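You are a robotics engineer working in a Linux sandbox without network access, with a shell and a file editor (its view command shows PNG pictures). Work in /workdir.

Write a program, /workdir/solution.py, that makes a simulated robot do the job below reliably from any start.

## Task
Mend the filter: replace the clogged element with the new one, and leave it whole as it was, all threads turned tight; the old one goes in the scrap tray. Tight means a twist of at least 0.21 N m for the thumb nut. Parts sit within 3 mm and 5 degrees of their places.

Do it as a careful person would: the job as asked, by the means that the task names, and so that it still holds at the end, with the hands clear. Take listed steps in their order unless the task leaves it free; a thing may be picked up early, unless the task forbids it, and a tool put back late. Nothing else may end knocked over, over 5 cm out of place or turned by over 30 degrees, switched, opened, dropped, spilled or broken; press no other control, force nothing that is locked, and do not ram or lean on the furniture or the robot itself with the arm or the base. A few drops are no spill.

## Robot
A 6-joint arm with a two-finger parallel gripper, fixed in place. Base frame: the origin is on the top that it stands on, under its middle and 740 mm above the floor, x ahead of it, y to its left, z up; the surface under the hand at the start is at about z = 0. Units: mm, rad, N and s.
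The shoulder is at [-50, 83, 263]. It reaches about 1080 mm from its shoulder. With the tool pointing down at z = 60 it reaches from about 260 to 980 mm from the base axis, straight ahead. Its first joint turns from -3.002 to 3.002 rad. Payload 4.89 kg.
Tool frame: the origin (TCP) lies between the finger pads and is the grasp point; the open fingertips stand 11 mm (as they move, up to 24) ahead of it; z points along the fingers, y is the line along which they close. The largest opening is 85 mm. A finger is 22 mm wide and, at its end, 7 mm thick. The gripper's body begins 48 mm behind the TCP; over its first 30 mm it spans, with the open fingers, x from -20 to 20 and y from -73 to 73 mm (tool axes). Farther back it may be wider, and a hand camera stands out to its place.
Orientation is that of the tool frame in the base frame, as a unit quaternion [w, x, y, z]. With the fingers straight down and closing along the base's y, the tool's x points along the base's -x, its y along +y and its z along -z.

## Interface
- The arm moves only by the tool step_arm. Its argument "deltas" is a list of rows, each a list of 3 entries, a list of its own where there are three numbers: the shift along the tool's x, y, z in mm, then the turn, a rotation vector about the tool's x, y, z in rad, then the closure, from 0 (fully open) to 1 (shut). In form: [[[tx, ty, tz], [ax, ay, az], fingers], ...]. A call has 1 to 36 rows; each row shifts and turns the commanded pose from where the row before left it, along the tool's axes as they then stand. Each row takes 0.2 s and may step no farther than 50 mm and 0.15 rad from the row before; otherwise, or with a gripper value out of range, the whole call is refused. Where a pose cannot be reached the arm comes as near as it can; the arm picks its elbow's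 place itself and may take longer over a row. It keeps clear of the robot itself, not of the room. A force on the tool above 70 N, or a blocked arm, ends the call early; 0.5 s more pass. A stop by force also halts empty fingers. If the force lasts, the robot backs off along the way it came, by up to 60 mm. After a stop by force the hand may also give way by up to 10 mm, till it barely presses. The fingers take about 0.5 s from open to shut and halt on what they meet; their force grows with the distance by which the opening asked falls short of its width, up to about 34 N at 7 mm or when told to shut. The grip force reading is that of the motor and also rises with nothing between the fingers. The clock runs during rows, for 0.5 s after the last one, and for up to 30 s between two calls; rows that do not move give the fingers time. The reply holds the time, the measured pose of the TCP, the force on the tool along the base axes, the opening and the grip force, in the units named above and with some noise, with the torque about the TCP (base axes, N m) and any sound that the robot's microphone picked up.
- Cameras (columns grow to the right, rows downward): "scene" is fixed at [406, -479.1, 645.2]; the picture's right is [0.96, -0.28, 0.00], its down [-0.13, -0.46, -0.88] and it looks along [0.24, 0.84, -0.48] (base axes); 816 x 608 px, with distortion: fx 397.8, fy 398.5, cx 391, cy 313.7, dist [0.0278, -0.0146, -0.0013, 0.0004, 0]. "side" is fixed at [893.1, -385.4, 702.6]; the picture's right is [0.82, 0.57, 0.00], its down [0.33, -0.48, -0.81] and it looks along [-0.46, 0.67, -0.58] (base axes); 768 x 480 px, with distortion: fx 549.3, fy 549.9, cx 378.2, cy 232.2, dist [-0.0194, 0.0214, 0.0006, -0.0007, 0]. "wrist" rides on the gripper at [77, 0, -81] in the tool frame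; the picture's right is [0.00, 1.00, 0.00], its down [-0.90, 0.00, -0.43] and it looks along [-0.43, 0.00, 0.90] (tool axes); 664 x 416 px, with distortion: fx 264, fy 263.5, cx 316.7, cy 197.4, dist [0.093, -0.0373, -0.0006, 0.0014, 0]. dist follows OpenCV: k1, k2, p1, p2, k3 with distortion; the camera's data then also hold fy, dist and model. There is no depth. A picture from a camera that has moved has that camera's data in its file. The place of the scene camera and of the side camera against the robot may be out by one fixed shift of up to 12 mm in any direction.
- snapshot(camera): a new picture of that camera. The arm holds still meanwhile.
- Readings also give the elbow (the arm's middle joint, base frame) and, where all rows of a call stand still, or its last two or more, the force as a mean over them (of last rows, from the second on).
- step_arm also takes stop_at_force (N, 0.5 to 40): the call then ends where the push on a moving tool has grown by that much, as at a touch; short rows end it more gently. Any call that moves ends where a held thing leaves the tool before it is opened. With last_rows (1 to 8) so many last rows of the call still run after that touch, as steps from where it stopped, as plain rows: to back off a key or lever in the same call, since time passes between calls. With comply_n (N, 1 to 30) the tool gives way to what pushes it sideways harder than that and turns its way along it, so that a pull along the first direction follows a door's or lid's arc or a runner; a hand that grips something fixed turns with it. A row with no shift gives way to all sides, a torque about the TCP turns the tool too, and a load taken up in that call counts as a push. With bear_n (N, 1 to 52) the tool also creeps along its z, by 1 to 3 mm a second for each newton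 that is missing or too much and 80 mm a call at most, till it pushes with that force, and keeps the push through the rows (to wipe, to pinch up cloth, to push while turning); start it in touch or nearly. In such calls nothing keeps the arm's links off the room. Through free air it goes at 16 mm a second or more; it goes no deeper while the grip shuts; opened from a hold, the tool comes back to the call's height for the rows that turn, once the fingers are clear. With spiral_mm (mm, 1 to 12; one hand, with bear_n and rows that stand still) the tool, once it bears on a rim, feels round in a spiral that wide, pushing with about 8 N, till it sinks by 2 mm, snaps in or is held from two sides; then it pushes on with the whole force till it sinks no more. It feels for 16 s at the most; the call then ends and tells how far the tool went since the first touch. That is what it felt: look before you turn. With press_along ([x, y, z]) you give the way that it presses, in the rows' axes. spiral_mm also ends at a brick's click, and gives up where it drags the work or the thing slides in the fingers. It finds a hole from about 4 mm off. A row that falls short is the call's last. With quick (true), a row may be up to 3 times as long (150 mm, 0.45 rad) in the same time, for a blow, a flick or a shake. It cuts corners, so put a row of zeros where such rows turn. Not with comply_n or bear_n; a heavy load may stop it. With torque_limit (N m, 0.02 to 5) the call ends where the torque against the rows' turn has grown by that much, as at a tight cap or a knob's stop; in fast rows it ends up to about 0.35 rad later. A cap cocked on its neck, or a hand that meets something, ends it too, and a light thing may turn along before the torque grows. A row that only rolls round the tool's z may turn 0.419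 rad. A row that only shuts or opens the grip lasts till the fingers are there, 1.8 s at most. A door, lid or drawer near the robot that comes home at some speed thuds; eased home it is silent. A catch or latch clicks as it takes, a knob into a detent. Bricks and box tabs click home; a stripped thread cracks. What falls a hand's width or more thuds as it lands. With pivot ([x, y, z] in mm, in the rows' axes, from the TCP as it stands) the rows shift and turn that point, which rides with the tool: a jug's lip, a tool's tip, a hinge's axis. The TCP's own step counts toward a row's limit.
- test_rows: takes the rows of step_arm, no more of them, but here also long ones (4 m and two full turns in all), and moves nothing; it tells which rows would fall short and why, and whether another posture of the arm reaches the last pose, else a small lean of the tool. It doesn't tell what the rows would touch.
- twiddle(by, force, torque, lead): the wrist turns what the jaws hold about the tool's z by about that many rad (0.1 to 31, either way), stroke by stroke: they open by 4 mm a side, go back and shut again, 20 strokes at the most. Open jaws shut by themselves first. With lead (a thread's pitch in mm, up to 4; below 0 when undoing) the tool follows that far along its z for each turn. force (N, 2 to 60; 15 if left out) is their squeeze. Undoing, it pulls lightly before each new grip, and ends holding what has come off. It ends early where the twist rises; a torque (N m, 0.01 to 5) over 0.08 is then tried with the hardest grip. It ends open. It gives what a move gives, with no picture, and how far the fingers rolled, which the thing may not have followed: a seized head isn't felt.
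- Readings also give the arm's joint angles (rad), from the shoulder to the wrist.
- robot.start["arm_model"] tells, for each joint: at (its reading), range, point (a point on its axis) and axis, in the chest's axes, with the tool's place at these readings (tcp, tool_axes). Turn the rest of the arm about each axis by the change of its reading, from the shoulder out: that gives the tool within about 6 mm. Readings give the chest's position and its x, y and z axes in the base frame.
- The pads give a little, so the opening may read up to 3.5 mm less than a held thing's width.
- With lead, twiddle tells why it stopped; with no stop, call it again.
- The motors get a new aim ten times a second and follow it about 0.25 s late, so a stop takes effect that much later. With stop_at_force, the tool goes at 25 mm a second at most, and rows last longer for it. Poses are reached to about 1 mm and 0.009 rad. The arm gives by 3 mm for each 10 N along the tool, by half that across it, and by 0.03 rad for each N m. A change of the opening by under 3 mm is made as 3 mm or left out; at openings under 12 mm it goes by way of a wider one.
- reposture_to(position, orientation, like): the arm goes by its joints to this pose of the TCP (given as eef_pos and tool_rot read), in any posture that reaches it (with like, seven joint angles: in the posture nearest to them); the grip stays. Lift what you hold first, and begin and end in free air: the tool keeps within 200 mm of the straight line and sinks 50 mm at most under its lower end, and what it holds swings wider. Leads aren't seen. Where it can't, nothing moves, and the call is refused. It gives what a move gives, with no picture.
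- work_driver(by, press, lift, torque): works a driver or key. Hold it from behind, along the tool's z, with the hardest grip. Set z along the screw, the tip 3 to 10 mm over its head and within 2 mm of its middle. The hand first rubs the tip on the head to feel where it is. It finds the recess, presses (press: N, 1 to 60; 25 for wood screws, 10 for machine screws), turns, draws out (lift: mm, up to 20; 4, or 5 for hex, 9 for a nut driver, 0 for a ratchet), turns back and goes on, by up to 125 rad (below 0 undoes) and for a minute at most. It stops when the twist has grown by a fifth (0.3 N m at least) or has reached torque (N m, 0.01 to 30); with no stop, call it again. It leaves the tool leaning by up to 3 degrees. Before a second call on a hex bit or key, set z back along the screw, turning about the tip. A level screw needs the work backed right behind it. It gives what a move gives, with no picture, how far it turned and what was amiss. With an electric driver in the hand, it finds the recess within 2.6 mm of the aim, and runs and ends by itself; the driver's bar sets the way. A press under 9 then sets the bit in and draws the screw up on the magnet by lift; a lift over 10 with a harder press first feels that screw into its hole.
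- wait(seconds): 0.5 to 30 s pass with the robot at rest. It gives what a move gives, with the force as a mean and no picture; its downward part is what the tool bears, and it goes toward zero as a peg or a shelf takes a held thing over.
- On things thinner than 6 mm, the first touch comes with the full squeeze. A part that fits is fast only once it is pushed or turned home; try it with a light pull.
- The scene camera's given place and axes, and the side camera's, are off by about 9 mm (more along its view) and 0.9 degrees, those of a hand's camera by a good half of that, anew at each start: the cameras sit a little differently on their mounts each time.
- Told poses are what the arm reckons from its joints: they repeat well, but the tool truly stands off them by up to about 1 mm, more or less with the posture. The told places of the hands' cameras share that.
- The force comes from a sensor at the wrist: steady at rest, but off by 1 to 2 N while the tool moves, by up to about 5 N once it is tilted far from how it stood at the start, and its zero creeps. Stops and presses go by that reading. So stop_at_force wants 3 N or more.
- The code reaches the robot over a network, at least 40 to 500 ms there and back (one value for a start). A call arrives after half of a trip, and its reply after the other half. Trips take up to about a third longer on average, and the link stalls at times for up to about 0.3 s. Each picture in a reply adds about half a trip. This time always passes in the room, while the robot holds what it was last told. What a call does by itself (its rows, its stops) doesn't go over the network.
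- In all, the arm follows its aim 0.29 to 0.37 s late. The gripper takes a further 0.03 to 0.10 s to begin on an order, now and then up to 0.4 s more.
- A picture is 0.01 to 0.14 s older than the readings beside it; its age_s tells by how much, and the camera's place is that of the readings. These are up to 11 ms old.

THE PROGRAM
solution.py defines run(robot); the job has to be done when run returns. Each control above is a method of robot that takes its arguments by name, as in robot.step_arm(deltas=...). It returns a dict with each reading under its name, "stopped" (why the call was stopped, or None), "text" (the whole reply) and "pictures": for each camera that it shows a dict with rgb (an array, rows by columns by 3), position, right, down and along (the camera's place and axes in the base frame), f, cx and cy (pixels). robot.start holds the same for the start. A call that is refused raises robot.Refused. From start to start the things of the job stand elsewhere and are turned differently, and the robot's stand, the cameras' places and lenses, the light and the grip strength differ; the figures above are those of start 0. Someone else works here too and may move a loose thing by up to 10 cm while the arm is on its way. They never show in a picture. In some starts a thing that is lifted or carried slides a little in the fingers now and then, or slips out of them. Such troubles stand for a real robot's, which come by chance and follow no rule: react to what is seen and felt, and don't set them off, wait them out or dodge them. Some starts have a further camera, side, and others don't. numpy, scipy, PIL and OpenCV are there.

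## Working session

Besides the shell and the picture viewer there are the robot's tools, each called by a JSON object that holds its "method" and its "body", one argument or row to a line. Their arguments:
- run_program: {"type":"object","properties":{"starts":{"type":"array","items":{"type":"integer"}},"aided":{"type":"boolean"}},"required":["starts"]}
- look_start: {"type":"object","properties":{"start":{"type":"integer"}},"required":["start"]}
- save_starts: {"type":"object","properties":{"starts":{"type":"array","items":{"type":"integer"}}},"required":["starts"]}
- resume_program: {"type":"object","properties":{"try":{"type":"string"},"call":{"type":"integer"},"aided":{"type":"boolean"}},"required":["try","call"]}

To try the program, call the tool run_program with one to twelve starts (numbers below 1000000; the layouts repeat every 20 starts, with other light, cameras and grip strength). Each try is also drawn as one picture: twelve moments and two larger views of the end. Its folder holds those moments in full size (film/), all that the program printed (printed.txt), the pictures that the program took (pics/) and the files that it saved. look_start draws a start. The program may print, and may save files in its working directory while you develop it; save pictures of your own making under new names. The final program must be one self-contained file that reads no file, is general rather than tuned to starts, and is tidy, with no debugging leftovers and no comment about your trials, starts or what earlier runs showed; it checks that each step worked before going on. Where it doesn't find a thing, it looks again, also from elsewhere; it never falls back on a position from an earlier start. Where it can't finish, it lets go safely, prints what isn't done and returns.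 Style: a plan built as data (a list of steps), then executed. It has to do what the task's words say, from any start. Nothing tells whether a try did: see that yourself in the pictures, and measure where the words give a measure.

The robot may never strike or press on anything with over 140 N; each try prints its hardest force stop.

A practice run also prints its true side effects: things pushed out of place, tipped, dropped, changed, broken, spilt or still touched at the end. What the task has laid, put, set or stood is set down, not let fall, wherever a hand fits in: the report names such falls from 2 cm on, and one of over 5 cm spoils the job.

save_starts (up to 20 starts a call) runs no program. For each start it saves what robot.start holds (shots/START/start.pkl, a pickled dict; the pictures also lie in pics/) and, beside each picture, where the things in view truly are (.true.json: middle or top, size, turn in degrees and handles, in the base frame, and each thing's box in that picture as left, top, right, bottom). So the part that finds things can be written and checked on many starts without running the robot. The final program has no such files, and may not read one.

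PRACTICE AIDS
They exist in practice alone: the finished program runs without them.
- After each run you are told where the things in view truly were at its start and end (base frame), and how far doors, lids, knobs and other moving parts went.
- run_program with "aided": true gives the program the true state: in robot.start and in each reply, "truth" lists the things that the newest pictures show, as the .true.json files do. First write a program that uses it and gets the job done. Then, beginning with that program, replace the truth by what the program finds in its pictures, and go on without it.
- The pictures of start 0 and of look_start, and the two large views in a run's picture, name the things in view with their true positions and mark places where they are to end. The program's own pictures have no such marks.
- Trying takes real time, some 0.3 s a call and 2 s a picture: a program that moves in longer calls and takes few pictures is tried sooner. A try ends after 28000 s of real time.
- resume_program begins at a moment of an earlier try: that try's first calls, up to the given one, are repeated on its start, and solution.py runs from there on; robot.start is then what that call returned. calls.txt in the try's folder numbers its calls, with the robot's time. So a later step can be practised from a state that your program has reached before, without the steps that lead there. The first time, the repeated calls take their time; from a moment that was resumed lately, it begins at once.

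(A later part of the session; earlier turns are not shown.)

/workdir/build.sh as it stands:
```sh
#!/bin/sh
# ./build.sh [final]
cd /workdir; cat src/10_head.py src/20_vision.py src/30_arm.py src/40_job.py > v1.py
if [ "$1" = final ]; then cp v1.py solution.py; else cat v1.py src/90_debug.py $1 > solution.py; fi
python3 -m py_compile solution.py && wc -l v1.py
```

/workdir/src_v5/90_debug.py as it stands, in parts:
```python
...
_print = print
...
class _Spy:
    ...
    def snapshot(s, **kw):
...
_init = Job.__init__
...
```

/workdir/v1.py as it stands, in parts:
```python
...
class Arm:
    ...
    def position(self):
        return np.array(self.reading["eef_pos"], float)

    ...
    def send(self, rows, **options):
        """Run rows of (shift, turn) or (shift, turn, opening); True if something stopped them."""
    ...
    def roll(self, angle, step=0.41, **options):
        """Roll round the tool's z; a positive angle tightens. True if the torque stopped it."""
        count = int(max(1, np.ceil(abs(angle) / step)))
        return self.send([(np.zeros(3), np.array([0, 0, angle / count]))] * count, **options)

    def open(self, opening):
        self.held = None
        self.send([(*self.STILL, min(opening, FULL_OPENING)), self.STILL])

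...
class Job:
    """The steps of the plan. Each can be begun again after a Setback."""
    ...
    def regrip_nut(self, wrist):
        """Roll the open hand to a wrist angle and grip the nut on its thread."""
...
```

{"method": "run_program", "body": {
  "starts": [300,301,302,303,304,305,306,307,308,309,310,311]
}}

```text
start 300: the program ran to its end; ended at 746 s after 389 calls; force stops 0; side effects: none; picture: runs/040_start300/film.png
truly, at the start (base frame, mm): new element middle [617.0, 298.0, 25.0], turned -60.0 degrees; filter housing middle [500.0, 190.0, 73.0], turned 0.0 degrees; sealing collar middle [500.0, 190.0, 116.0], turned 0.0 degrees; thumb nut middle [500.0, 190.0, 129.0], turned 0.0 degrees; scrap tray top [600.0, 83.0, 4.0], turned 42.0 degrees; leaflet middle [509.0, 455.0, 133.0], turned -3.0 degrees; scrap tray middle [600.0, 83.0, 15.0], turned -138.0 degrees
truly, at the end (base frame, mm): new element middle [500.0, 191.0, 65.0], turned -60.0 degrees; filter housing middle [500.0, 190.0, 73.0], turned 3.0 degrees; sealing collar middle [500.0, 190.0, 116.0], turned 5.0 degrees; thumb nut middle [500.0, 190.0, 129.0], turned 121.0 degrees; clogged element middle [599.0, 84.0, 29.0], turned 0.0 degrees; scrap tray top [600.0, 83.0, 4.0], turned 42.0 degrees; scrap tray middle [600.0, 83.0, 15.0], turned -138.0 degrees; torch middle [880.0, 15.0, 22.0], turned -13.0 degrees; leaflet middle [509.0, 455.0, 133.0], turned -3.0 degrees
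Setback: the sealing collar slipped out of the fingers; trying again.
The nut took a twist of 0.43 N m.
The filter is whole again with the new element, and the old one is in the scrap tray.

start 301: the program ran to its end; ended at 676 s after 389 calls; force stops 0; side effects: none; picture: runs/040_start301/film.png
truly, at the start (base frame, mm): new element middle [600.0, 37.0, 25.0], turned -11.0 degrees; filter housing middle [500.0, 140.0, 73.0], turned 0.0 degrees; sealing collar middle [500.0, 140.0, 116.0], turned 0.0 degrees; thumb nut middle [500.0, 140.0, 129.0], turned 0.0 degrees; scrap tray top [724.0, 180.0, 4.0], turned 7.0 degrees; scrap tray middle [724.0, 180.0, 15.0], turned -173.0 degrees
truly, at the end (base frame, mm): new element middle [501.0, 140.0, 65.0], turned -11.0 degrees; filter housing middle [499.0, 140.0, 73.0], turned 0.0 degrees; sealing collar middle [500.0, 140.0, 116.0], turned 108.0 degrees; thumb nut middle [500.0, 140.0, 129.0], turned -175.0 degrees; clogged element middle [724.0, 181.0, 29.0], turned 0.0 degrees; scrap tray top [724.0, 180.0, 4.0], turned 7.0 degrees; scrap tray middle [724.0, 180.0, 15.0], turned -173.0 degrees; leaflet middle [569.0, 410.0, 133.0], turned -15.0 degrees; torch middle [880.0, -35.0, 22.0], turned -13.0 degrees
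Setback: the sealing collar slipped out of the fingers; trying again.
The nut took a twist of 0.30 N m.
The filter is whole again with the new element, and the old one is in the scrap tray.

start 302: the program ran to its end; ended at 644 s after 400 calls; force stops 0; side effects: none; picture: runs/040_start302/film.png
truly, at the start (base frame, mm): new element middle [723.0, 134.0, 25.0], turned -2.0 degrees; filter housing middle [500.0, 140.0, 73.0], turned 0.0 degrees; sealing collar middle [500.0, 140.0, 116.0], turned 0.0 degrees; thumb nut middle [500.0, 140.0, 129.0], turned 0.0 degrees; scrap tray top [663.0, 33.0, 4.0], turned 176.0 degrees
truly, at the end (base frame, mm): new element middle [500.0, 139.0, 65.0], turned -2.0 degrees; filter housing middle [500.0, 140.0, 73.0], turned 0.0 degrees; sealing collar middle [500.0, 140.0, 116.0], turned -45.0 degrees; thumb nut middle [500.0, 140.0, 129.0], turned -175.0 degrees; clogged element middle [662.0, 33.0, 29.0], turned 0.0 degrees; scrap tray top [663.0, 33.0, 4.0], turned 176.0 degrees; scrap tray middle [663.0, 33.0, 15.0], turned -4.0 degrees; torch middle [880.0, -35.0, 22.0], turned -13.0 degrees
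Setback: the magnet ring slipped out of the fingers; trying again.
The nut took a twist of 0.31 N m.
The filter is whole again with the new element, and the old one is in the scrap tray.

start 303: the program ran to its end; ended at 635 s after 378 calls; force stops 0; side effects: none; picture: runs/040_start303/film.png
truly, at the start (base frame, mm): new element middle [598.0, 45.0, 25.0], turned -87.0 degrees; filter housing middle [500.0, 140.0, 73.0], turned 0.0 degrees; sealing collar middle [500.0, 140.0, 116.0], turned 0.0 degrees; thumb nut middle [500.0, 140.0, 129.0], turned 0.0 degrees; scrap tray top [674.0, 183.0, 4.0], turned -40.0 degrees; leaflet middle [556.0, 428.0, 133.0], turned 6.0 degrees; scrap tray middle [674.0, 183.0, 15.0], turned 140.0 degrees
truly, at the end (base frame, mm): new element middle [500.0, 140.0, 65.0], turned -86.0 degrees; filter housing middle [500.0, 140.0, 73.0], turned 0.0 degrees; sealing collar middle [500.0, 140.0, 116.0], turned 0.0 degrees; thumb nut middle [500.0, 140.0, 129.0], turned 132.0 degrees; clogged element middle [674.0, 184.0, 29.0], turned 0.0 degrees; scrap tray top [674.0, 183.0, 4.0], turned -40.0 degrees; scrap tray middle [674.0, 183.0, 15.0], turned 140.0 degrees; leaflet middle [556.0, 428.0, 133.0], turned 6.0 degrees; torch middle [880.0, -35.0, 22.0], turned -13.0 degrees
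The nut took a twist of 0.37 N m.
The filter is whole again with the new element, and the old one is in the scrap tray.

start 304: the program ran to its end; ended at 608 s after 375 calls; force stops 0; side effects: none; picture: runs/040_start304/film.png
truly, at the start (base frame, mm): new element middle [437.0, 81.0, 25.0], turned 100.0 degrees; filter housing middle [400.0, 190.0, 73.0], turned 0.0 degrees; sealing collar middle [400.0, 190.0, 116.0], turned 0.0 degrees; thumb nut middle [400.0, 190.0, 129.0], turned 0.0 degrees; scrap tray top [650.0, 300.0, 4.0], turned 180.0 degrees; torch middle [780.0, 15.0, 22.0], turned -13.0 degrees
truly, at the end (base frame, mm): new element middle [401.0, 190.0, 65.0], turned 100.0 degrees; filter housing middle [400.0, 191.0, 73.0], turned 2.0 degrees; sealing collar middle [401.0, 190.0, 116.0], turned 0.0 degrees; thumb nut middle [400.0, 190.0, 129.0], turned 119.0 degrees; clogged element middle [649.0, 300.0, 29.0], turned 0.0 degrees; scrap tray top [650.0, 300.0, 4.0], turned -180.0 degrees; scrap tray middle [650.0, 300.0, 15.0], turned 0.0 degrees; leaflet middle [383.0, 502.0, 133.0], turned -2.0 degrees; torch middle [780.0, 15.0, 22.0], turned -13.0 degrees
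The nut took a twist of 0.40 N m.
The filter is whole again with the new element, and the old one is in the scrap tray.

start 305: the program ran to its end; ended at 668 s after 374 calls; force stops 0; side effects: none; picture: runs/040_start305/film.png
truly, at the start (base frame, mm): new element middle [749.0, 74.0, 25.0], turned 84.0 degrees; filter housing middle [550.0, 140.0, 73.0], turned 0.0 degrees; sealing collar middle [550.0, 140.0, 116.0], turned 0.0 degrees; thumb nut middle [550.0, 140.0, 129.0], turned 0.0 degrees; scrap tray top [800.0, 250.0, 4.0], turned 180.0 degrees; leaflet middle [485.0, 407.0, 133.0], turned 16.0 degrees
truly, at the end (base frame, mm): new element middle [551.0, 140.0, 65.0], turned 84.0 degrees; filter housing middle [551.0, 139.0, 73.0], turned 0.0 degrees; sealing collar middle [551.0, 140.0, 116.0], turned 0.0 degrees; thumb nut middle [550.0, 140.0, 129.0], turned 135.0 degrees; clogged element middle [798.0, 250.0, 29.0], turned 0.0 degrees; scrap tray top [800.0, 250.0, 4.0], turned 180.0 degrees; scrap tray middle [800.0, 250.0, 15.0], turned 0.0 degrees; leaflet middle [485.0, 407.0, 133.0], turned 16.0 degrees; torch middle [930.0, -35.0, 22.0], turned -13.0 degrees
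The nut took a twist of 0.32 N m.
The filter is whole again with the new element, and the old one is in the scrap tray.

start 306: the program ran to its end; ended at 589 s after 371 calls; force stops 0; side effects: none; picture: runs/040_start306/film.png
truly, at the start (base frame, mm): new element middle [486.0, 161.0, 25.0], turned -88.0 degrees; filter housing middle [400.0, 90.0, 73.0], turned 0.0 degrees; sealing collar middle [400.0, 90.0, 116.0], turned 0.0 degrees; thumb nut middle [400.0, 90.0, 129.0], turned 0.0 degrees; scrap tray top [650.0, 200.0, 4.0], turned 180.0 degrees; torch middle [780.0, -85.0, 22.0], turned -13.0 degrees
truly, at the end (base frame, mm): new element middle [401.0, 90.0, 65.0], turned -88.0 degrees; filter housing middle [400.0, 89.0, 73.0], turned 0.0 degrees; sealing collar middle [401.0, 90.0, 116.0], turned 0.0 degrees; thumb nut middle [400.0, 90.0, 129.0], turned 139.0 degrees; clogged element middle [650.0, 200.0, 29.0], turned 0.0 degrees; scrap tray top [650.0, 200.0, 4.0], turned 180.0 degrees; scrap tray middle [650.0, 200.0, 15.0], turned 0.0 degrees; leaflet middle [344.0, 407.0, 133.0], turned -7.0 degrees; torch middle [780.0, -85.0, 22.0], turned -13.0 degrees
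The nut took a twist of 0.33 N m.
The filter is whole again with the new element, and the old one is in the scrap tray.

start 307: the program ran to its end; ended at 642 s after 375 calls; force stops 0; side effects: none; picture: runs/040_start307/film.png
truly, at the start (base frame, mm): new element middle [693.0, 279.0, 25.0], turned 68.0 degrees; filter housing middle [550.0, 240.0, 73.0], turned 0.0 degrees; sealing collar middle [550.0, 240.0, 116.0], turned 0.0 degrees; thumb nut middle [550.0, 240.0, 129.0], turned 0.0 degrees; scrap tray top [800.0, 350.0, 4.0], turned 180.0 degrees
truly, at the end (base frame, mm): new element middle [550.0, 240.0, 65.0], turned 69.0 degrees; filter housing middle [550.0, 240.0, 73.0], turned 3.0 degrees; sealing collar middle [551.0, 240.0, 116.0], turned 6.0 degrees; thumb nut middle [550.0, 240.0, 129.0], turned 120.0 degrees; clogged element middle [799.0, 351.0, 29.0], turned 9.0 degrees; scrap tray top [800.0, 350.0, 4.0], turned -180.0 degrees; scrap tray middle [800.0, 350.0, 15.0], turned 0.0 degrees; torch middle [930.0, 65.0, 22.0], turned -13.0 degrees; leaflet middle [424.0, 460.0, 133.0], turned -11.0 degrees
The nut took a twist of 0.38 N m.
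The filter is whole again with the new element, and the old one is in the scrap tray.

start 308: the program ran to its end; ended at 788 s after 383 calls; force stops 0; side effects: none; picture: runs/040_start308/film.png
truly, at the start (base frame, mm): new element middle [705.0, 34.0, 25.0], turned -52.0 degrees; filter housing middle [550.0, 90.0, 73.0], turned 0.0 degrees; sealing collar middle [550.0, 90.0, 116.0], turned 0.0 degrees; thumb nut middle [550.0, 90.0, 129.0], turned 0.0 degrees; scrap tray top [770.0, 156.0, 4.0], turned 30.0 degrees
truly, at the end (base frame, mm): new element middle [550.0, 89.0, 65.0], turned -52.0 degrees; filter housing middle [550.0, 89.0, 73.0], turned 0.0 degrees; sealing collar middle [550.0, 90.0, 116.0], turned 0.0 degrees; thumb nut middle [550.0, 90.0, 129.0], turned 136.0 degrees; clogged element middle [769.0, 158.0, 29.0], turned 0.0 degrees; scrap tray top [770.0, 156.0, 4.0], turned 31.0 degrees; scrap tray middle [770.0, 156.0, 15.0], turned -149.0 degrees; leaflet middle [577.0, 384.0, 133.0], turned -4.0 degrees; torch middle [930.0, -85.0, 22.0], turned -13.0 degrees
The nut took a twist of 0.43 N m.
The filter is whole again with the new element, and the old one is in the scrap tray.

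start 309: the program ran to its end; ended at 770 s after 381 calls; force stops 0; side effects: none; picture: runs/040_start309/film.png
truly, at the start (base frame, mm): new element middle [821.0, 176.0, 25.0], turned -21.0 degrees; filter housing middle [500.0, 240.0, 73.0], turned 0.0 degrees; sealing collar middle [500.0, 240.0, 116.0], turned 0.0 degrees; thumb nut middle [500.0, 240.0, 129.0], turned 0.0 degrees; scrap tray top [616.0, 149.0, 4.0], turned 119.0 degrees; scrap tray middle [616.0, 149.0, 15.0], turned -61.0 degrees; leaflet middle [461.0, 440.0, 133.0], turned 16.0 degrees
truly, at the end (base frame, mm): new element middle [500.0, 240.0, 65.0], turned -21.0 degrees; filter housing middle [500.0, 240.0, 73.0], turned -3.0 degrees; sealing collar middle [500.0, 240.0, 116.0], turned 0.0 degrees; thumb nut middle [500.0, 240.0, 129.0], turned 175.0 degrees; clogged element middle [615.0, 150.0, 29.0], turned 0.0 degrees; scrap tray top [616.0, 149.0, 4.0], turned 119.0 degrees; scrap tray middle [616.0, 149.0, 15.0], turned -61.0 degrees; leaflet middle [461.0, 440.0, 133.0], turned 16.0 degrees; torch middle [880.0, 65.0, 22.0], turned -13.0 degrees
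Setback: the fingers missed the thumb nut; trying again.
The nut took a twist of 0.37 N m.
The filter is whole again with the new element, and the old one is in the scrap tray.

start 310: the program ran to its end; ended at 788 s after 422 calls; force stops 0; side effects: none; picture: runs/040_start310/film.png
truly, at the start (base frame, mm): new element middle [658.0, 164.0, 25.0], turned 72.0 degrees; filter housing middle [550.0, 190.0, 73.0], turned 0.0 degrees; sealing collar middle [550.0, 190.0, 116.0], turned 0.0 degrees; thumb nut middle [550.0, 190.0, 129.0], turned 0.0 degrees; scrap tray top [800.0, 300.0, 4.0], turned 180.0 degrees; leaflet middle [485.0, 352.0, 133.0], turned 3.0 degrees
truly, at the end (base frame, mm): new element middle [551.0, 190.0, 65.0], turned 50.0 degrees; filter housing middle [551.0, 190.0, 73.0], turned 0.0 degrees; sealing collar middle [551.0, 190.0, 116.0], turned 0.0 degrees; thumb nut middle [550.0, 190.0, 129.0], turned 176.0 degrees; clogged element middle [800.0, 301.0, 29.0], turned 0.0 degrees; scrap tray top [800.0, 300.0, 4.0], turned 180.0 degrees; scrap tray middle [800.0, 300.0, 15.0], turned 0.0 degrees; leaflet middle [485.0, 352.0, 133.0], turned 3.0 degrees; torch middle [930.0, 15.0, 22.0], turned -13.0 degrees
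The nut took a twist of 0.25 N m.
The filter is whole again with the new element, and the old one is in the scrap tray.

start 311: the program ran to its end; ended at 708 s after 400 calls; force stops 0; side effects: none; picture: runs/040_start311/film.png
truly, at the start (base frame, mm): new element middle [821.0, 113.0, 25.0], turned -61.0 degrees; filter housing middle [500.0, 90.0, 73.0], turned 0.0 degrees; sealing collar middle [500.0, 90.0, 116.0], turned 0.0 degrees; thumb nut middle [500.0, 90.0, 129.0], turned 0.0 degrees; scrap tray top [626.0, 109.0, 4.0], turned 92.0 degrees; leaflet middle [440.0, 361.0, 133.0], turned 17.0 degrees
truly, at the end (base frame, mm): new element middle [500.0, 90.0, 65.0], turned -61.0 degrees; filter housing middle [500.0, 90.0, 73.0], turned 0.0 degrees; sealing collar middle [501.0, 90.0, 116.0], turned -7.0 degrees; thumb nut middle [500.0, 90.0, 129.0], turned -170.0 degrees; clogged element middle [625.0, 108.0, 29.0], turned 0.0 degrees; scrap tray top [626.0, 109.0, 4.0], turned 92.0 degrees; scrap tray middle [626.0, 109.0, 15.0], turned -88.0 degrees; leaflet middle [440.0, 361.0, 133.0], turned 17.0 degrees; torch middle [880.0, -85.0, 22.0], turned -13.0 degrees
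Setback: the magnet ring slipped out of the fingers; trying again.
The nut took a twist of 0.34 N m.
The filter is whole again with the new element, and the old one is in the scrap tray.
```

```bash
cd /workdir; cat src/x_twist.py; cat t_tight.py; tail -130 runs/040_start310/calls.txt | tr '\n' ';' | sed 's/ s step_arm//g'
```

```text
_init2 = _init
def run(robot):
    job = Job.__new__(Job); _init2(job, robot); arm = job.arm
    arm.opening = arm.width
    o = robot.snapshot(camera="wrist")
    def yaw():
        o = robot.snapshot(camera="wrist")
        return [t['yaw'] for t in o['truth'] if t['name'] == 'thumb nut'][0]
    job.axis = arm.position[:2]
    _print('at stop', yaw())
    for i in range(4):
        job.tighten(NUT); _print(yaw())
import glob,re,sys,numpy as np
for f in sorted(glob.glob(f'runs/{sys.argv[1]}_*/log.txt')):
    A=open(f).readlines()
    T=lambda l: float(re.search(r'T \[[^,]*, [^,]*, ([^\]]*)\]',l)[1])
    L=[l for l in A if re.match(r'\d+ t [\d.]+ tighten.roll',l)]
    if not L: continue
    zero=np.mean([T(l) for l in A if re.match(r'\d+ t [\d.]+ (inspect|tighten.let_go)',l)])
    tz=np.array([T(l) for l in L]); ff=np.mean([float(l.split(' ff ')[1].split()[0]) for l in L])
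    print(f.split('/')[1],'ff %.1f zero %.3f'%(ff,zero),len(tz),np.round(tz.reshape(-1,12).mean(1),2),tz.max())
293 561.4;294 562.6;295 567.8;296 569.5;297 573.3;298 576.0;299 577.2;300 582.0;301 583.6;302 587.5;303 590.1;304 591.4;305 596.2;306 597.8;307 601.6;308 602.8;309 605.5;310 606.7;311 611.8;312 613.4;313 617.2;314 619.8;315 621.0;316 625.7;317 627.3;318 631.1;319 632.3;320 635.0;321 636.2;322 640.8;323 642.4;324 646.2;325 649.0;326 650.2;327 653.8;328 655.4;329 657.2;330 658.4;331 661.0;332 662.3;333 663.5;334 664.7;335 665.9;336 667.1;337 668.4;338 669.6;339 670.8;340 672.9;341 674.2;342 675.4;343 676.6;344 677.8;345 679.0;346 681.2;347 682.4;348 683.6;349 684.8;350 686.1;351 687.3;352 688.5;353 689.7;354 690.9;355 692.2;356 693.8;357 696.0;358 698.6;359 699.8;360 701.1;361 702.3;362 703.5;363 704.7;364 706.0;365 707.2;366 708.4;367 709.6;368 710.9;369 712.1;370 713.3;371 714.5;372 715.7;373 716.9;374 718.2;375 719.4;376 720.6;377 721.8;378 723.0;379 724.2;380 725.5;381 726.7;382 727.9;383 729.5;384 731.8;385 734.4;386 735.7;387 737.0;388 738.2;389 739.5;390 740.9;391 742.1;392 743.4;393 744.6;394 745.8;395 747.0;396 749.1;397 750.4;398 751.6;399 752.8;400 754.0;401 755.2;402 757.4;403 758.6;404 759.8;405 761.0;406 762.2;407 763.5;408 764.8;409 766.0;410 767.6;411 769.0;412 770.3;413 772.9;414 774.3;415 776.2;416 779.0;417 780.2;418 782.2;419 783.8;420 786.4;421 786.8 s snapshot;422 788.3;
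```

View /workdir/runs/040_start310/film.png

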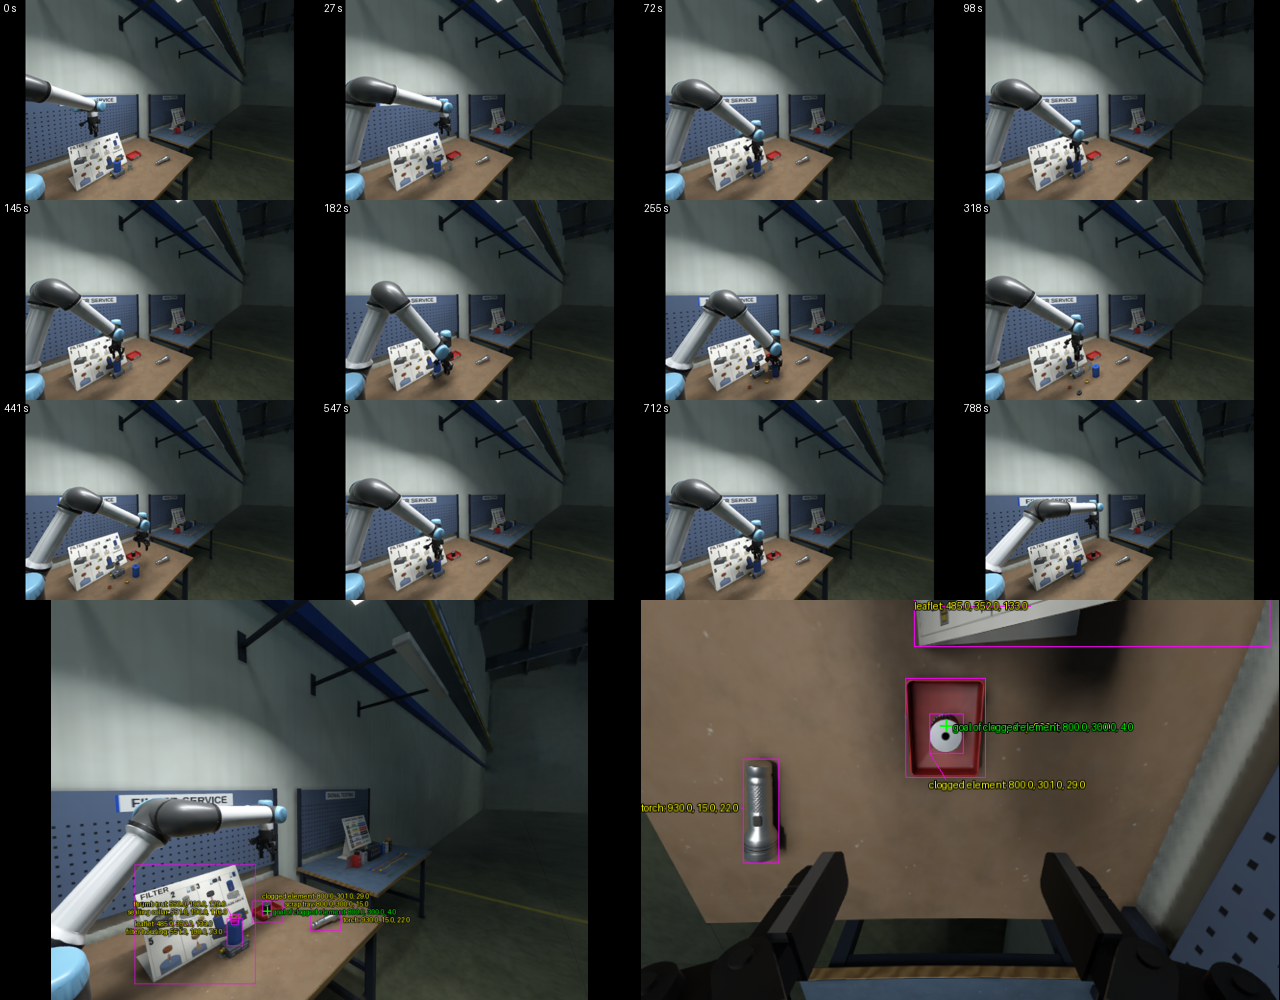

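```bash
cd /workdir && cat > /tmp/tw.py <<'EOF'

def run(robot):
    job = Job.__new__(Job); _init(job, robot); arm = job.arm
    arm.opening = 0.0
    def yaw():
        o = robot.snapshot(camera="wrist")
        return [t['yaw'] for t in o['truth'] if t['name'] == 'thumb nut'][0]
    job.axis = arm.position[:2]
    _print('at stop', yaw(), arm.twist, arm.reading['finger_force'])
    arm.open(44)
    z = []
    for i in range(8):
        arm.send([arm.STILL]); z.append(arm.twist)
    _print('zero', np.mean(z), np.std(z), yaw())
    job.regrip_nut(-1.2)
    for i in range(30):
        arm.roll(0.06)
        ts = [arm.twist]
        for k in range(3):
            arm.send([arm.STILL]); ts.append(arm.twist)
        _print(i, round(arm.wrist, 2), yaw(), ts, round(np.mean(ts), 3), arm.reading['finger_force'])
EOF
./build.sh /tmp/tw.py
```

```text
1138 v1.py
```

{"method": "resume_program", "body": {
  "try": "040_start310",
  "call": 325,
  "aided": true
}}

```text
start 310: the program ran to its end; ended at 833 s after 164 calls; force stops 0; side effects: filter nut is still touched; picture: runs/041_start310/film.png
truly, at the start (base frame, mm): new element middle [658.0, 164.0, 25.0], turned 72.0 degrees; filter housing middle [550.0, 190.0, 73.0], turned 0.0 degrees; sealing collar middle [550.0, 190.0, 116.0], turned 0.0 degrees; thumb nut middle [550.0, 190.0, 129.0], turned 0.0 degrees; scrap tray top [800.0, 300.0, 4.0], turned 180.0 degrees; leaflet middle [485.0, 352.0, 133.0], turned 3.0 degrees
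truly, at the end (base frame, mm): new element middle [551.0, 190.0, 65.0], turned 50.0 degrees; filter housing middle [551.0, 190.0, 73.0], turned 0.0 degrees; sealing collar middle [551.0, 190.0, 117.0], turned 0.0 degrees; thumb nut middle [550.0, 190.0, 130.0], turned -102.0 degrees; clogged element middle [800.0, 301.0, 29.0], turned 0.0 degrees; scrap tray top [800.0, 300.0, 4.0], turned 180.0 degrees; leaflet middle [485.0, 352.0, 133.0], turned 3.0 degrees; scrap tray middle [800.0, 300.0, 15.0], turned 0.0 degrees
at stop 3.0 -0.05 35.5
zero -0.03875 0.005994789404140901 3.0
0 -1.14 0.0 [0.01, 0.01, 0.01, 0.0] 0.008 36.7
1 -1.08 -3.0 [0.0, 0.0, 0.01, -0.01] 0.0 36.4
2 -1.02 -7.0 [0.01, 0.0, 0.0, 0.01] 0.005 36.4
3 -0.95 -11.0 [0.01, 0.0, -0.01, 0.01] 0.002 36.6
4 -0.9 -14.0 [0.01, -0.01, 0.0, -0.03] -0.008 36.6
5 -0.84 -17.0 [0.0, -0.01, 0.0, -0.01] -0.005 36.0
6 -0.78 -21.0 [0.02, 0.02, 0.0, 0.0] 0.01 36.7
7 -0.72 -24.0 [0.0, 0.0, 0.0, -0.01] -0.002 37.0
8 -0.66 -28.0 [-0.01, -0.06, -0.05, -0.06] -0.045 36.4
9 -0.6 -32.0 [0.0, -0.05, -0.05, -0.02] -0.03 36.4
10 -0.54 -35.0 [0.01, 0.0, -0.03, -0.04] -0.015 36.6
11 -0.48 -38.0 [0.01, 0.0, 0.01, 0.0] 0.005 36.6
12 -0.42 -42.0 [0.0, 0.01, 0.01, 0.0] 0.005 36.5
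13 -0.36 -46.0 [0.0, 0.0, 0.0, -0.06] -0.015 36.3
14 -0.3 -49.0 [0.01, 0.0, 0.0, -0.03] -0.005 36.8
15 -0.24 -53.0 [0.01, 0.0, 0.01, 0.01] 0.008 36.2
16 -0.18 -56.0 [0.01, -0.03, -0.03, -0.01] -0.015 36.2
17 -0.12 -59.0 [0.01, 0.0, 0.02, 0.0] 0.008 35.7
18 -0.06 -63.0 [0.0, -0.01, 0.0, 0.01] 0.0 36.2
19 0.0 -67.0 [0.0, 0.01, -0.03, -0.05] -0.018 36.0
20 0.06 -70.0 [0.0, 0.0, 0.01, -0.01] 0.0 36.5
21 0.12 -73.0 [0.0, -0.03, -0.06, -0.04] -0.032 36.3
22 0.18 -77.0 [0.02, -0.03, -0.03, -0.02] -0.015 36.1
23 0.24 -80.0 [0.01, -0.02, -0.03, -0.01] -0.012 36.6
24 0.3 -84.0 [0.0, 0.0, -0.01, -0.01] -0.005 36.0
25 0.36 -88.0 [0.01, -0.01, 0.0, -0.01] -0.002 36.4
26 0.42 -91.0 [0.01, 0.0, -0.04, -0.01] -0.01 36.0
27 0.48 -94.0 [0.0, 0.0, -0.07, -0.04] -0.028 35.5
28 0.54 -98.0 [0.02, 0.02, 0.01, 0.0] 0.012 36.2
29 0.6 -102.0 [0.01, -0.01, 0.0, -0.03] -0.008 36.3
```

{"method": "resume_program", "body": {
  "try": "040_start310",
  "call": 327,
  "aided": true
}}

```text
start 310: the program ran to its end; ended at 842 s after 166 calls; force stops 0; side effects: filter nut is still touched; picture: runs/042_start310/film.png
truly, at the start (base frame, mm): new element middle [658.0, 164.0, 25.0], turned 72.0 degrees; filter housing middle [550.0, 190.0, 73.0], turned 0.0 degrees; sealing collar middle [550.0, 190.0, 116.0], turned 0.0 degrees; thumb nut middle [550.0, 190.0, 129.0], turned 0.0 degrees; scrap tray top [800.0, 300.0, 4.0], turned 180.0 degrees; leaflet middle [485.0, 352.0, 133.0], turned 3.0 degrees
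truly, at the end (base frame, mm): filter housing middle [551.0, 190.0, 73.0], turned 0.0 degrees; sealing collar middle [551.0, 190.0, 116.0], turned 0.0 degrees; thumb nut middle [550.0, 190.0, 129.0], turned -179.0 degrees; clogged element middle [800.0, 301.0, 29.0], turned 0.0 degrees; scrap tray top [800.0, 300.0, 4.0], turned 180.0 degrees; leaflet middle [485.0, 352.0, 133.0], turned 3.0 degrees; scrap tray middle [800.0, 300.0, 15.0], turned 0.0 degrees
at stop -152.0 -0.11 35.2
zero -0.026250000000000002 0.00484122918275927 -152.0
0 -1.12 -155.0 [0.09, 0.02, 0.02, 0.02] 0.038 35.6
1 -1.06 -158.0 [0.12, 0.05, 0.02, 0.01] 0.05 35.9
2 -1.0 -162.0 [0.18, 0.08, 0.05, 0.07] 0.095 36.6
3 -0.94 -165.0 [0.22, 0.11, 0.07, 0.02] 0.105 35.9
4 -0.88 -168.0 [0.27, 0.1, 0.07, 0.03] 0.118 36.3
5 -0.82 -168.0 [0.23, 0.11, 0.08, 0.06] 0.12 35.8
6 -0.76 -168.0 [0.11, 0.02, 0.03, -0.01] 0.038 35.7
7 -0.7 -168.0 [0.13, 0.06, 0.05, 0.01] 0.062 35.4
8 -0.64 -169.0 [0.28, 0.03, 0.11, 0.04] 0.115 34.3
9 -0.58 -171.0 [0.36, 0.23, 0.01, 0.14] 0.185 34.7
10 -0.52 -173.0 [0.43, 0.23, 0.04, -0.04] 0.165 34.5
11 -0.46 -176.0 [0.49, 0.21, 0.14, -0.02] 0.205 34.5
12 -0.4 -176.0 [0.11, 0.08, 0.01, -0.04] 0.04 35.3
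13 -0.34 -176.0 [0.27, 0.08, 0.06, -0.08] 0.082 35.0
14 -0.28 -176.0 [0.21, 0.06, 0.06, -0.14] 0.048 35.2
15 -0.22 -176.0 [0.0, -0.08, -0.2, -0.13] -0.103 34.5
16 -0.16 -176.0 [0.3, 0.01, 0.13, 0.11] 0.138 34.5
17 -0.1 -177.0 [0.41, 0.28, 0.2, 0.2] 0.272 34.6
18 -0.04 -177.0 [0.46, 0.16, 0.12, -0.02] 0.18 36.8
19 0.02 -177.0 [0.34, 0.15, 0.09, -0.08] 0.125 36.6
20 0.08 -178.0 [0.28, 0.17, 0.13, -0.05] 0.132 36.4
21 0.14 -178.0 [0.21, 0.07, 0.08, -0.22] 0.035 36.2
22 0.21 -177.0 [0.07, -0.26, -0.18, -0.14] -0.128 35.0
23 0.26 -177.0 [0.18, 0.18, -0.06, -0.14] 0.04 34.6
24 0.32 -178.0 [0.33, 0.29, 0.12, -0.01] 0.182 34.5
25 0.38 -178.0 [0.36, 0.09, 0.1, 0.05] 0.15 35.0
26 0.44 -178.0 [0.32, 0.25, 0.09, 0.08] 0.185 35.2
27 0.5 -178.0 [0.26, 0.13, -0.02, -0.12] 0.062 35.0
28 0.56 -179.0 [0.18, 0.14, 0.13, 0.01] 0.115 34.3
29 0.62 -179.0 [0.15, 0.13, -0.06, -0.03] 0.048 34.6
```

```bash
cd /workdir; ./build.sh final; grep -n -B3 -A2 "^# -----" solution.py
```

```text
1138 v1.py
120-    return np.interp(opening, [30, 42, 58, FULL_OPENING], [24.3, 23.0, 20.0, 11.0])
121-
122-
123:# ---------------------------------------------------------------- seeing
124-
125-def colour_masks(rgb):
--
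403-                         loss="soft_l1", f_scale=3.0).x
404-    return best[:6], best[6:], len(sightings)
405-
406:# ---------------------------------------------------------------- moving
407-
408-class Arm:
--
540-        self.held, self.held_width = part, self.width
541-
542-
543:# ---------------------------------------------------------------- the job
544-
545-UPRIGHT = pointing_down()
```

```bash
cd /workdir && echo "" >> src/20_vision.py && ./build.sh final && sed -n 402,409p solution.py && rm -rf src_v5 && cp -r src src_v5 && cp solution.py final_v5.py && md5sum solution.py
```

```text
1139 v1.py
    best = least_squares(errors, np.r_[mount, centre], x_scale=[1, 1, 1, 0.005, 0.005, 0.005, 1, 1],
                         loss="soft_l1", f_scale=3.0).x
    return best[:6], best[6:], len(sightings)


# ---------------------------------------------------------------- moving

class Arm:
848d0345092b94dbc1a68151211132ef  solution.py
```

{"method": "run_program", "body": {
  "starts": [312,313,314,315,316,317,318,319,320,321,322,323]
}}

```text
start 312: the program ran to its end; ended at 619 s after 366 calls; force stops 0; side effects: none; picture: runs/043_start312/film.png
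truly, at the start (base frame, mm): new element middle [484.0, 415.0, 25.0], turned 149.0 degrees; filter housing middle [500.0, 240.0, 73.0], turned 0.0 degrees; sealing collar middle [500.0, 240.0, 116.0], turned 0.0 degrees; thumb nut middle [500.0, 240.0, 129.0], turned 0.0 degrees; scrap tray top [750.0, 350.0, 4.0], turned 180.0 degrees
truly, at the end (base frame, mm): new element middle [500.0, 240.0, 65.0], turned 149.0 degrees; filter housing middle [500.0, 239.0, 73.0], turned 0.0 degrees; sealing collar middle [500.0, 240.0, 116.0], turned 0.0 degrees; thumb nut middle [500.0, 240.0, 129.0], turned 176.0 degrees; clogged element middle [750.0, 351.0, 29.0], turned 0.0 degrees; scrap tray top [750.0, 350.0, 4.0], turned -180.0 degrees; scrap tray middle [750.0, 350.0, 15.0], turned 0.0 degrees; leaflet middle [508.0, 568.0, 133.0], turned 1.0 degrees; torch middle [880.0, 65.0, 22.0], turned -13.0 degrees
The nut took a twist of 0.31 N m.
The filter is whole again with the new element, and the old one is in the scrap tray.

start 313: the program ran to its end; ended at 635 s after 390 calls; force stops 0; side effects: none; picture: runs/043_start313/film.png
truly, at the start (base frame, mm): new element middle [783.0, 172.0, 25.0], turned -99.0 degrees; filter housing middle [550.0, 190.0, 73.0], turned 0.0 degrees; sealing collar middle [550.0, 190.0, 116.0], turned 0.0 degrees; thumb nut middle [550.0, 190.0, 129.0], turned 0.0 degrees; scrap tray top [800.0, 300.0, 4.0], turned 180.0 degrees; leaflet middle [436.0, 381.0, 133.0], turned -6.0 degrees
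truly, at the end (base frame, mm): new element middle [550.0, 191.0, 65.0], turned -99.0 degrees; filter housing middle [550.0, 191.0, 73.0], turned 0.0 degrees; sealing collar middle [550.0, 190.0, 116.0], turned 0.0 degrees; thumb nut middle [550.0, 190.0, 129.0], turned 127.0 degrees; clogged element middle [801.0, 301.0, 29.0], turned 0.0 degrees; scrap tray top [800.0, 300.0, 4.0], turned 180.0 degrees; scrap tray middle [800.0, 300.0, 15.0], turned 0.0 degrees; torch middle [930.0, 15.0, 22.0], turned -13.0 degrees; leaflet middle [436.0, 381.0, 133.0], turned -6.0 degrees
Setback: the fingers missed the magnet ring; trying again.
The nut took a twist of 0.30 N m.
The filter is whole again with the new element, and the old one is in the scrap tray.

start 314: the program ran to its end; ended at 830 s after 486 calls; force stops 0; side effects: none; picture: runs/043_start314/film.png
truly, at the start (base frame, mm): new element middle [637.0, -37.0, 25.0], turned 138.0 degrees; filter housing middle [500.0, 140.0, 73.0], turned 0.0 degrees; sealing collar middle [500.0, 140.0, 116.0], turned 0.0 degrees; thumb nut middle [500.0, 140.0, 129.0], turned 0.0 degrees; scrap tray top [750.0, 250.0, 4.0], turned 180.0 degrees
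truly, at the end (base frame, mm): new element middle [501.0, 140.0, 65.0], turned 142.0 degrees; filter housing middle [501.0, 140.0, 73.0], turned 0.0 degrees; sealing collar middle [500.0, 140.0, 116.0], turned 0.0 degrees; thumb nut middle [500.0, 140.0, 129.0], turned -173.0 degrees; clogged element middle [750.0, 251.0, 29.0], turned 0.0 degrees; scrap tray top [750.0, 250.0, 4.0], turned -180.0 degrees; scrap tray middle [750.0, 250.0, 15.0], turned 0.0 degrees; torch middle [880.0, -35.0, 22.0], turned -13.0 degrees; leaflet middle [404.0, 402.0, 133.0], turned 18.0 degrees
Setback: the thumb nut slipped out of the fingers; trying again.
Setback: the thumb nut slipped out of the fingers; trying again.
Setback: the sealing collar slipped out of the fingers; trying again.
The nut took a twist of 0.30 N m.
The filter is whole again with the new element, and the old one is in the scrap tray.

start 315: the program ran to its end; ended at 694 s after 438 calls; force stops 0; side effects: none; picture: runs/043_start315/film.png
truly, at the start (base frame, mm): new element middle [652.0, 152.0, 25.0], turned -40.0 degrees; filter housing middle [500.0, 90.0, 73.0], turned 0.0 degrees; sealing collar middle [500.0, 90.0, 116.0], turned 0.0 degrees; thumb nut middle [500.0, 90.0, 129.0], turned 0.0 degrees; scrap tray top [778.0, 96.0, 4.0], turned -123.0 degrees; leaflet middle [459.0, 398.0, 133.0], turned 1.0 degrees
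truly, at the end (base frame, mm): new element middle [501.0, 90.0, 65.0], turned -40.0 degrees; filter housing middle [500.0, 90.0, 73.0], turned -4.0 degrees; sealing collar middle [501.0, 90.0, 116.0], turned -57.0 degrees; thumb nut middle [500.0, 90.0, 129.0], turned 137.0 degrees; clogged element middle [778.0, 98.0, 29.0], turned 0.0 degrees; scrap tray top [778.0, 96.0, 4.0], turned -123.0 degrees; scrap tray middle [778.0, 96.0, 15.0], turned 57.0 degrees; torch middle [880.0, -85.0, 22.0], turned -13.0 degrees
The nut took a twist of 0.30 N m.
The filter is whole again with the new element, and the old one is in the scrap tray.

start 316: the program ran to its end; ended at 732 s after 383 calls; force stops 0; side effects: none; picture: runs/043_start316/film.png
truly, at the start (base frame, mm): new element middle [734.0, 259.0, 25.0], turned -54.0 degrees; filter housing middle [550.0, 240.0, 73.0], turned 0.0 degrees; sealing collar middle [550.0, 240.0, 116.0], turned 0.0 degrees; thumb nut middle [550.0, 240.0, 129.0], turned 0.0 degrees; scrap tray top [875.0, 221.0, 4.0], turned 133.0 degrees; leaflet middle [512.0, 523.0, 133.0], turned -11.0 degrees
truly, at the end (base frame, mm): new element middle [550.0, 240.0, 65.0], turned -54.0 degrees; filter housing middle [550.0, 239.0, 73.0], turned 0.0 degrees; sealing collar middle [550.0, 240.0, 116.0], turned 0.0 degrees; thumb nut middle [550.0, 240.0, 129.0], turned 120.0 degrees; clogged element middle [874.0, 220.0, 29.0], turned 0.0 degrees; scrap tray top [875.0, 221.0, 4.0], turned 133.0 degrees; scrap tray middle [875.0, 221.0, 15.0], turned -47.0 degrees; torch middle [930.0, 65.0, 22.0], turned -13.0 degrees
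The nut took a twist of 0.36 N m.
The filter is whole again with the new element, and the old one is in the scrap tray.

start 317: the program ran to its end; ended at 635 s after 369 calls; force stops 0; side effects: none; picture: runs/043_start317/film.png
truly, at the start (base frame, mm): new element middle [605.0, 269.0, 25.0], turned 156.0 degrees; filter housing middle [550.0, 190.0, 73.0], turned 0.0 degrees; sealing collar middle [550.0, 190.0, 116.0], turned 0.0 degrees; thumb nut middle [550.0, 190.0, 129.0], turned 0.0 degrees; scrap tray top [840.0, 194.0, 4.0], turned -66.0 degrees
truly, at the end (base frame, mm): new element middle [550.0, 190.0, 65.0], turned 155.0 degrees; filter housing middle [550.0, 190.0, 73.0], turned 0.0 degrees; sealing collar middle [550.0, 190.0, 116.0], turned 22.0 degrees; thumb nut middle [550.0, 190.0, 129.0], turned -179.0 degrees; clogged element middle [840.0, 194.0, 29.0], turned 0.0 degrees; scrap tray top [840.0, 194.0, 4.0], turned -66.0 degrees; scrap tray middle [840.0, 194.0, 15.0], turned 114.0 degrees; torch middle [930.0, 15.0, 22.0], turned -13.0 degrees; leaflet middle [623.0, 511.0, 133.0], turned 9.0 degrees
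The nut took a twist of 0.34 N m.
The filter is whole again with the new element, and the old one is in the scrap tray.

start 318: the program ran to its end; ended at 675 s after 387 calls; force stops 0; side effects: none; picture: runs/043_start318/film.png
truly, at the start (base frame, mm): new element middle [759.0, 94.0, 25.0], turned 143.0 degrees; filter housing middle [450.0, 90.0, 73.0], turned 0.0 degrees; sealing collar middle [450.0, 90.0, 116.0], turned 0.0 degrees; thumb nut middle [450.0, 90.0, 129.0], turned 0.0 degrees; scrap tray top [630.0, -13.0, 4.0], turned -82.0 degrees; leaflet middle [512.0, 261.0, 133.0], turned 0.0 degrees
truly, at the end (base frame, mm): new element middle [450.0, 90.0, 65.0], turned 143.0 degrees; filter housing middle [450.0, 90.0, 73.0], turned 0.0 degrees; sealing collar middle [450.0, 90.0, 116.0], turned 0.0 degrees; thumb nut middle [450.0, 90.0, 129.0], turned 141.0 degrees; clogged element middle [630.0, -12.0, 29.0], turned 0.0 degrees; scrap tray top [630.0, -13.0, 4.0], turned -82.0 degrees; scrap tray middle [630.0, -13.0, 15.0], turned 98.0 degrees; torch middle [830.0, -85.0, 22.0], turned -13.0 degrees; leaflet middle [512.0, 261.0, 133.0], turned 0.0 degrees
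Setback: the filter housing is no longer where it was; trying again.
The nut took a twist of 0.32 N m.
The filter is whole again with the new element, and the old one is in the scrap tray.

start 319: the program ran to its end; ended at 749 s after 385 calls; force stops 0; side effects: none; picture: runs/043_start319/film.png
truly, at the start (base frame, mm): new element middle [871.0, 156.0, 25.0], turned 44.0 degrees; filter housing middle [550.0, 90.0, 73.0], turned 0.0 degrees; sealing collar middle [550.0, 90.0, 116.0], turned 0.0 degrees; thumb nut middle [550.0, 90.0, 129.0], turned 0.0 degrees; scrap tray top [724.0, 154.0, 4.0], turned 166.0 degrees; leaflet middle [462.0, 370.0, 133.0], turned -8.0 degrees; scrap tray middle [724.0, 154.0, 15.0], turned -14.0 degrees
truly, at the end (base frame, mm): new element middle [550.0, 90.0, 65.0], turned 44.0 degrees; filter housing middle [551.0, 90.0, 73.0], turned 0.0 degrees; sealing collar middle [550.0, 90.0, 116.0], turned 0.0 degrees; thumb nut middle [550.0, 90.0, 129.0], turned 137.0 degrees; clogged element middle [724.0, 156.0, 29.0], turned 0.0 degrees; scrap tray top [724.0, 154.0, 4.0], turned 166.0 degrees; scrap tray middle [724.0, 154.0, 15.0], turned -14.0 degrees; leaflet middle [462.0, 370.0, 133.0], turned -8.0 degrees; torch middle [930.0, -85.0, 22.0], turned -13.0 degrees
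The nut took a twist of 0.30 N m.
The filter is whole again with the new element, and the old one is in the scrap tray.

start 320: the program ran to its end; ended at 637 s after 400 calls; force stops 0; side effects: none; picture: runs/043_start320/film.png
truly, at the start (base frame, mm): new element middle [617.0, 298.0, 25.0], turned -60.0 degrees; filter housing middle [500.0, 190.0, 73.0], turned 0.0 degrees; sealing collar middle [500.0, 190.0, 116.0], turned 0.0 degrees; thumb nut middle [500.0, 190.0, 129.0], turned 0.0 degrees; scrap tray top [600.0, 83.0, 4.0], turned 42.0 degrees; leaflet middle [509.0, 455.0, 133.0], turned -3.0 degrees; scrap tray middle [600.0, 83.0, 15.0], turned -138.0 degrees
truly, at the end (base frame, mm): new element middle [501.0, 190.0, 65.0], turned -60.0 degrees; filter housing middle [500.0, 190.0, 73.0], turned 0.0 degrees; sealing collar middle [500.0, 190.0, 116.0], turned 0.0 degrees; thumb nut middle [500.0, 190.0, 129.0], turned 177.0 degrees; clogged element middle [600.0, 84.0, 29.0], turned 0.0 degrees; scrap tray top [600.0, 83.0, 4.0], turned 42.0 degrees; scrap tray middle [600.0, 83.0, 15.0], turned -138.0 degrees; torch middle [880.0, 15.0, 22.0], turned -13.0 degrees; leaflet middle [509.0, 455.0, 133.0], turned -3.0 degrees
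The nut took a twist of 0.30 N m.
The filter is whole again with the new element, and the old one is in the scrap tray.

start 321: the program ran to its end; ended at 695 s after 385 calls; force stops 0; side effects: none; picture: runs/043_start321/film.png
truly, at the start (base frame, mm): new element middle [600.0, 37.0, 25.0], turned -11.0 degrees; filter housing middle [500.0, 140.0, 73.0], turned 0.0 degrees; sealing collar middle [500.0, 140.0, 116.0], turned 0.0 degrees; thumb nut middle [500.0, 140.0, 129.0], turned 0.0 degrees; scrap tray top [724.0, 180.0, 4.0], turned 7.0 degrees
truly, at the end (base frame, mm): new element middle [500.0, 140.0, 65.0], turned -11.0 degrees; filter housing middle [501.0, 140.0, 73.0], turned 0.0 degrees; sealing collar middle [500.0, 140.0, 116.0], turned 45.0 degrees; thumb nut middle [500.0, 140.0, 129.0], turned 134.0 degrees; clogged element middle [725.0, 181.0, 29.0], turned 0.0 degrees; scrap tray top [724.0, 180.0, 4.0], turned 7.0 degrees; scrap tray middle [724.0, 180.0, 15.0], turned -173.0 degrees; leaflet middle [569.0, 410.0, 133.0], turned -15.0 degrees; torch middle [880.0, -35.0, 22.0], turned -13.0 degrees
The nut took a twist of 0.30 N m.
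The filter is whole again with the new element, and the old one is in the scrap tray.

start 322: the program ran to its end; ended at 670 s after 380 calls; force stops 0; side effects: none; picture: runs/043_start322/film.png
truly, at the start (base frame, mm): new element middle [723.0, 134.0, 25.0], turned -2.0 degrees; filter housing middle [500.0, 140.0, 73.0], turned 0.0 degrees; sealing collar middle [500.0, 140.0, 116.0], turned 0.0 degrees; thumb nut middle [500.0, 140.0, 129.0], turned 0.0 degrees; scrap tray top [663.0, 33.0, 4.0], turned 176.0 degrees; leaflet middle [460.0, 410.0, 133.0], turned -16.0 degrees; scrap tray middle [663.0, 33.0, 15.0], turned -4.0 degrees
truly, at the end (base frame, mm): new element middle [501.0, 140.0, 65.0], turned -2.0 degrees; filter housing middle [500.0, 141.0, 73.0], turned 0.0 degrees; sealing collar middle [500.0, 140.0, 116.0], turned 0.0 degrees; thumb nut middle [500.0, 140.0, 129.0], turned -174.0 degrees; clogged element middle [662.0, 33.0, 29.0], turned 0.0 degrees; scrap tray top [663.0, 33.0, 4.0], turned 176.0 degrees; scrap tray middle [663.0, 33.0, 15.0], turned -4.0 degrees; torch middle [880.0, -35.0, 22.0], turned -13.0 degrees
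The nut took a twist of 0.30 N m.
The filter is whole again with the new element, and the old one is in the scrap tray.

start 323: the program ran to its end; ended at 661 s after 370 calls; force stops 0; side effects: none; picture: runs/043_start323/film.png
truly, at the start (base frame, mm): new element middle [598.0, 45.0, 25.0], turned -87.0 degrees; filter housing middle [500.0, 140.0, 73.0], turned 0.0 degrees; sealing collar middle [500.0, 140.0, 116.0], turned 0.0 degrees; thumb nut middle [500.0, 140.0, 129.0], turned 0.0 degrees; scrap tray top [674.0, 183.0, 4.0], turned -40.0 degrees
truly, at the end (base frame, mm): new element middle [499.0, 140.0, 65.0], turned -86.0 degrees; filter housing middle [500.0, 140.0, 73.0], turned 0.0 degrees; sealing collar middle [500.0, 140.0, 116.0], turned 22.0 degrees; thumb nut middle [500.0, 140.0, 129.0], turned -173.0 degrees; clogged element middle [673.0, 184.0, 29.0], turned 0.0 degrees; scrap tray top [674.0, 183.0, 4.0], turned -40.0 degrees; scrap tray middle [674.0, 183.0, 15.0], turned 140.0 degrees; leaflet middle [556.0, 428.0, 133.0], turned 6.0 degrees; torch middle [880.0, -35.0, 22.0], turned -13.0 degrees
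The nut took a twist of 0.30 N m.
The filter is whole again with the new element, and the old one is in the scrap tray.
```

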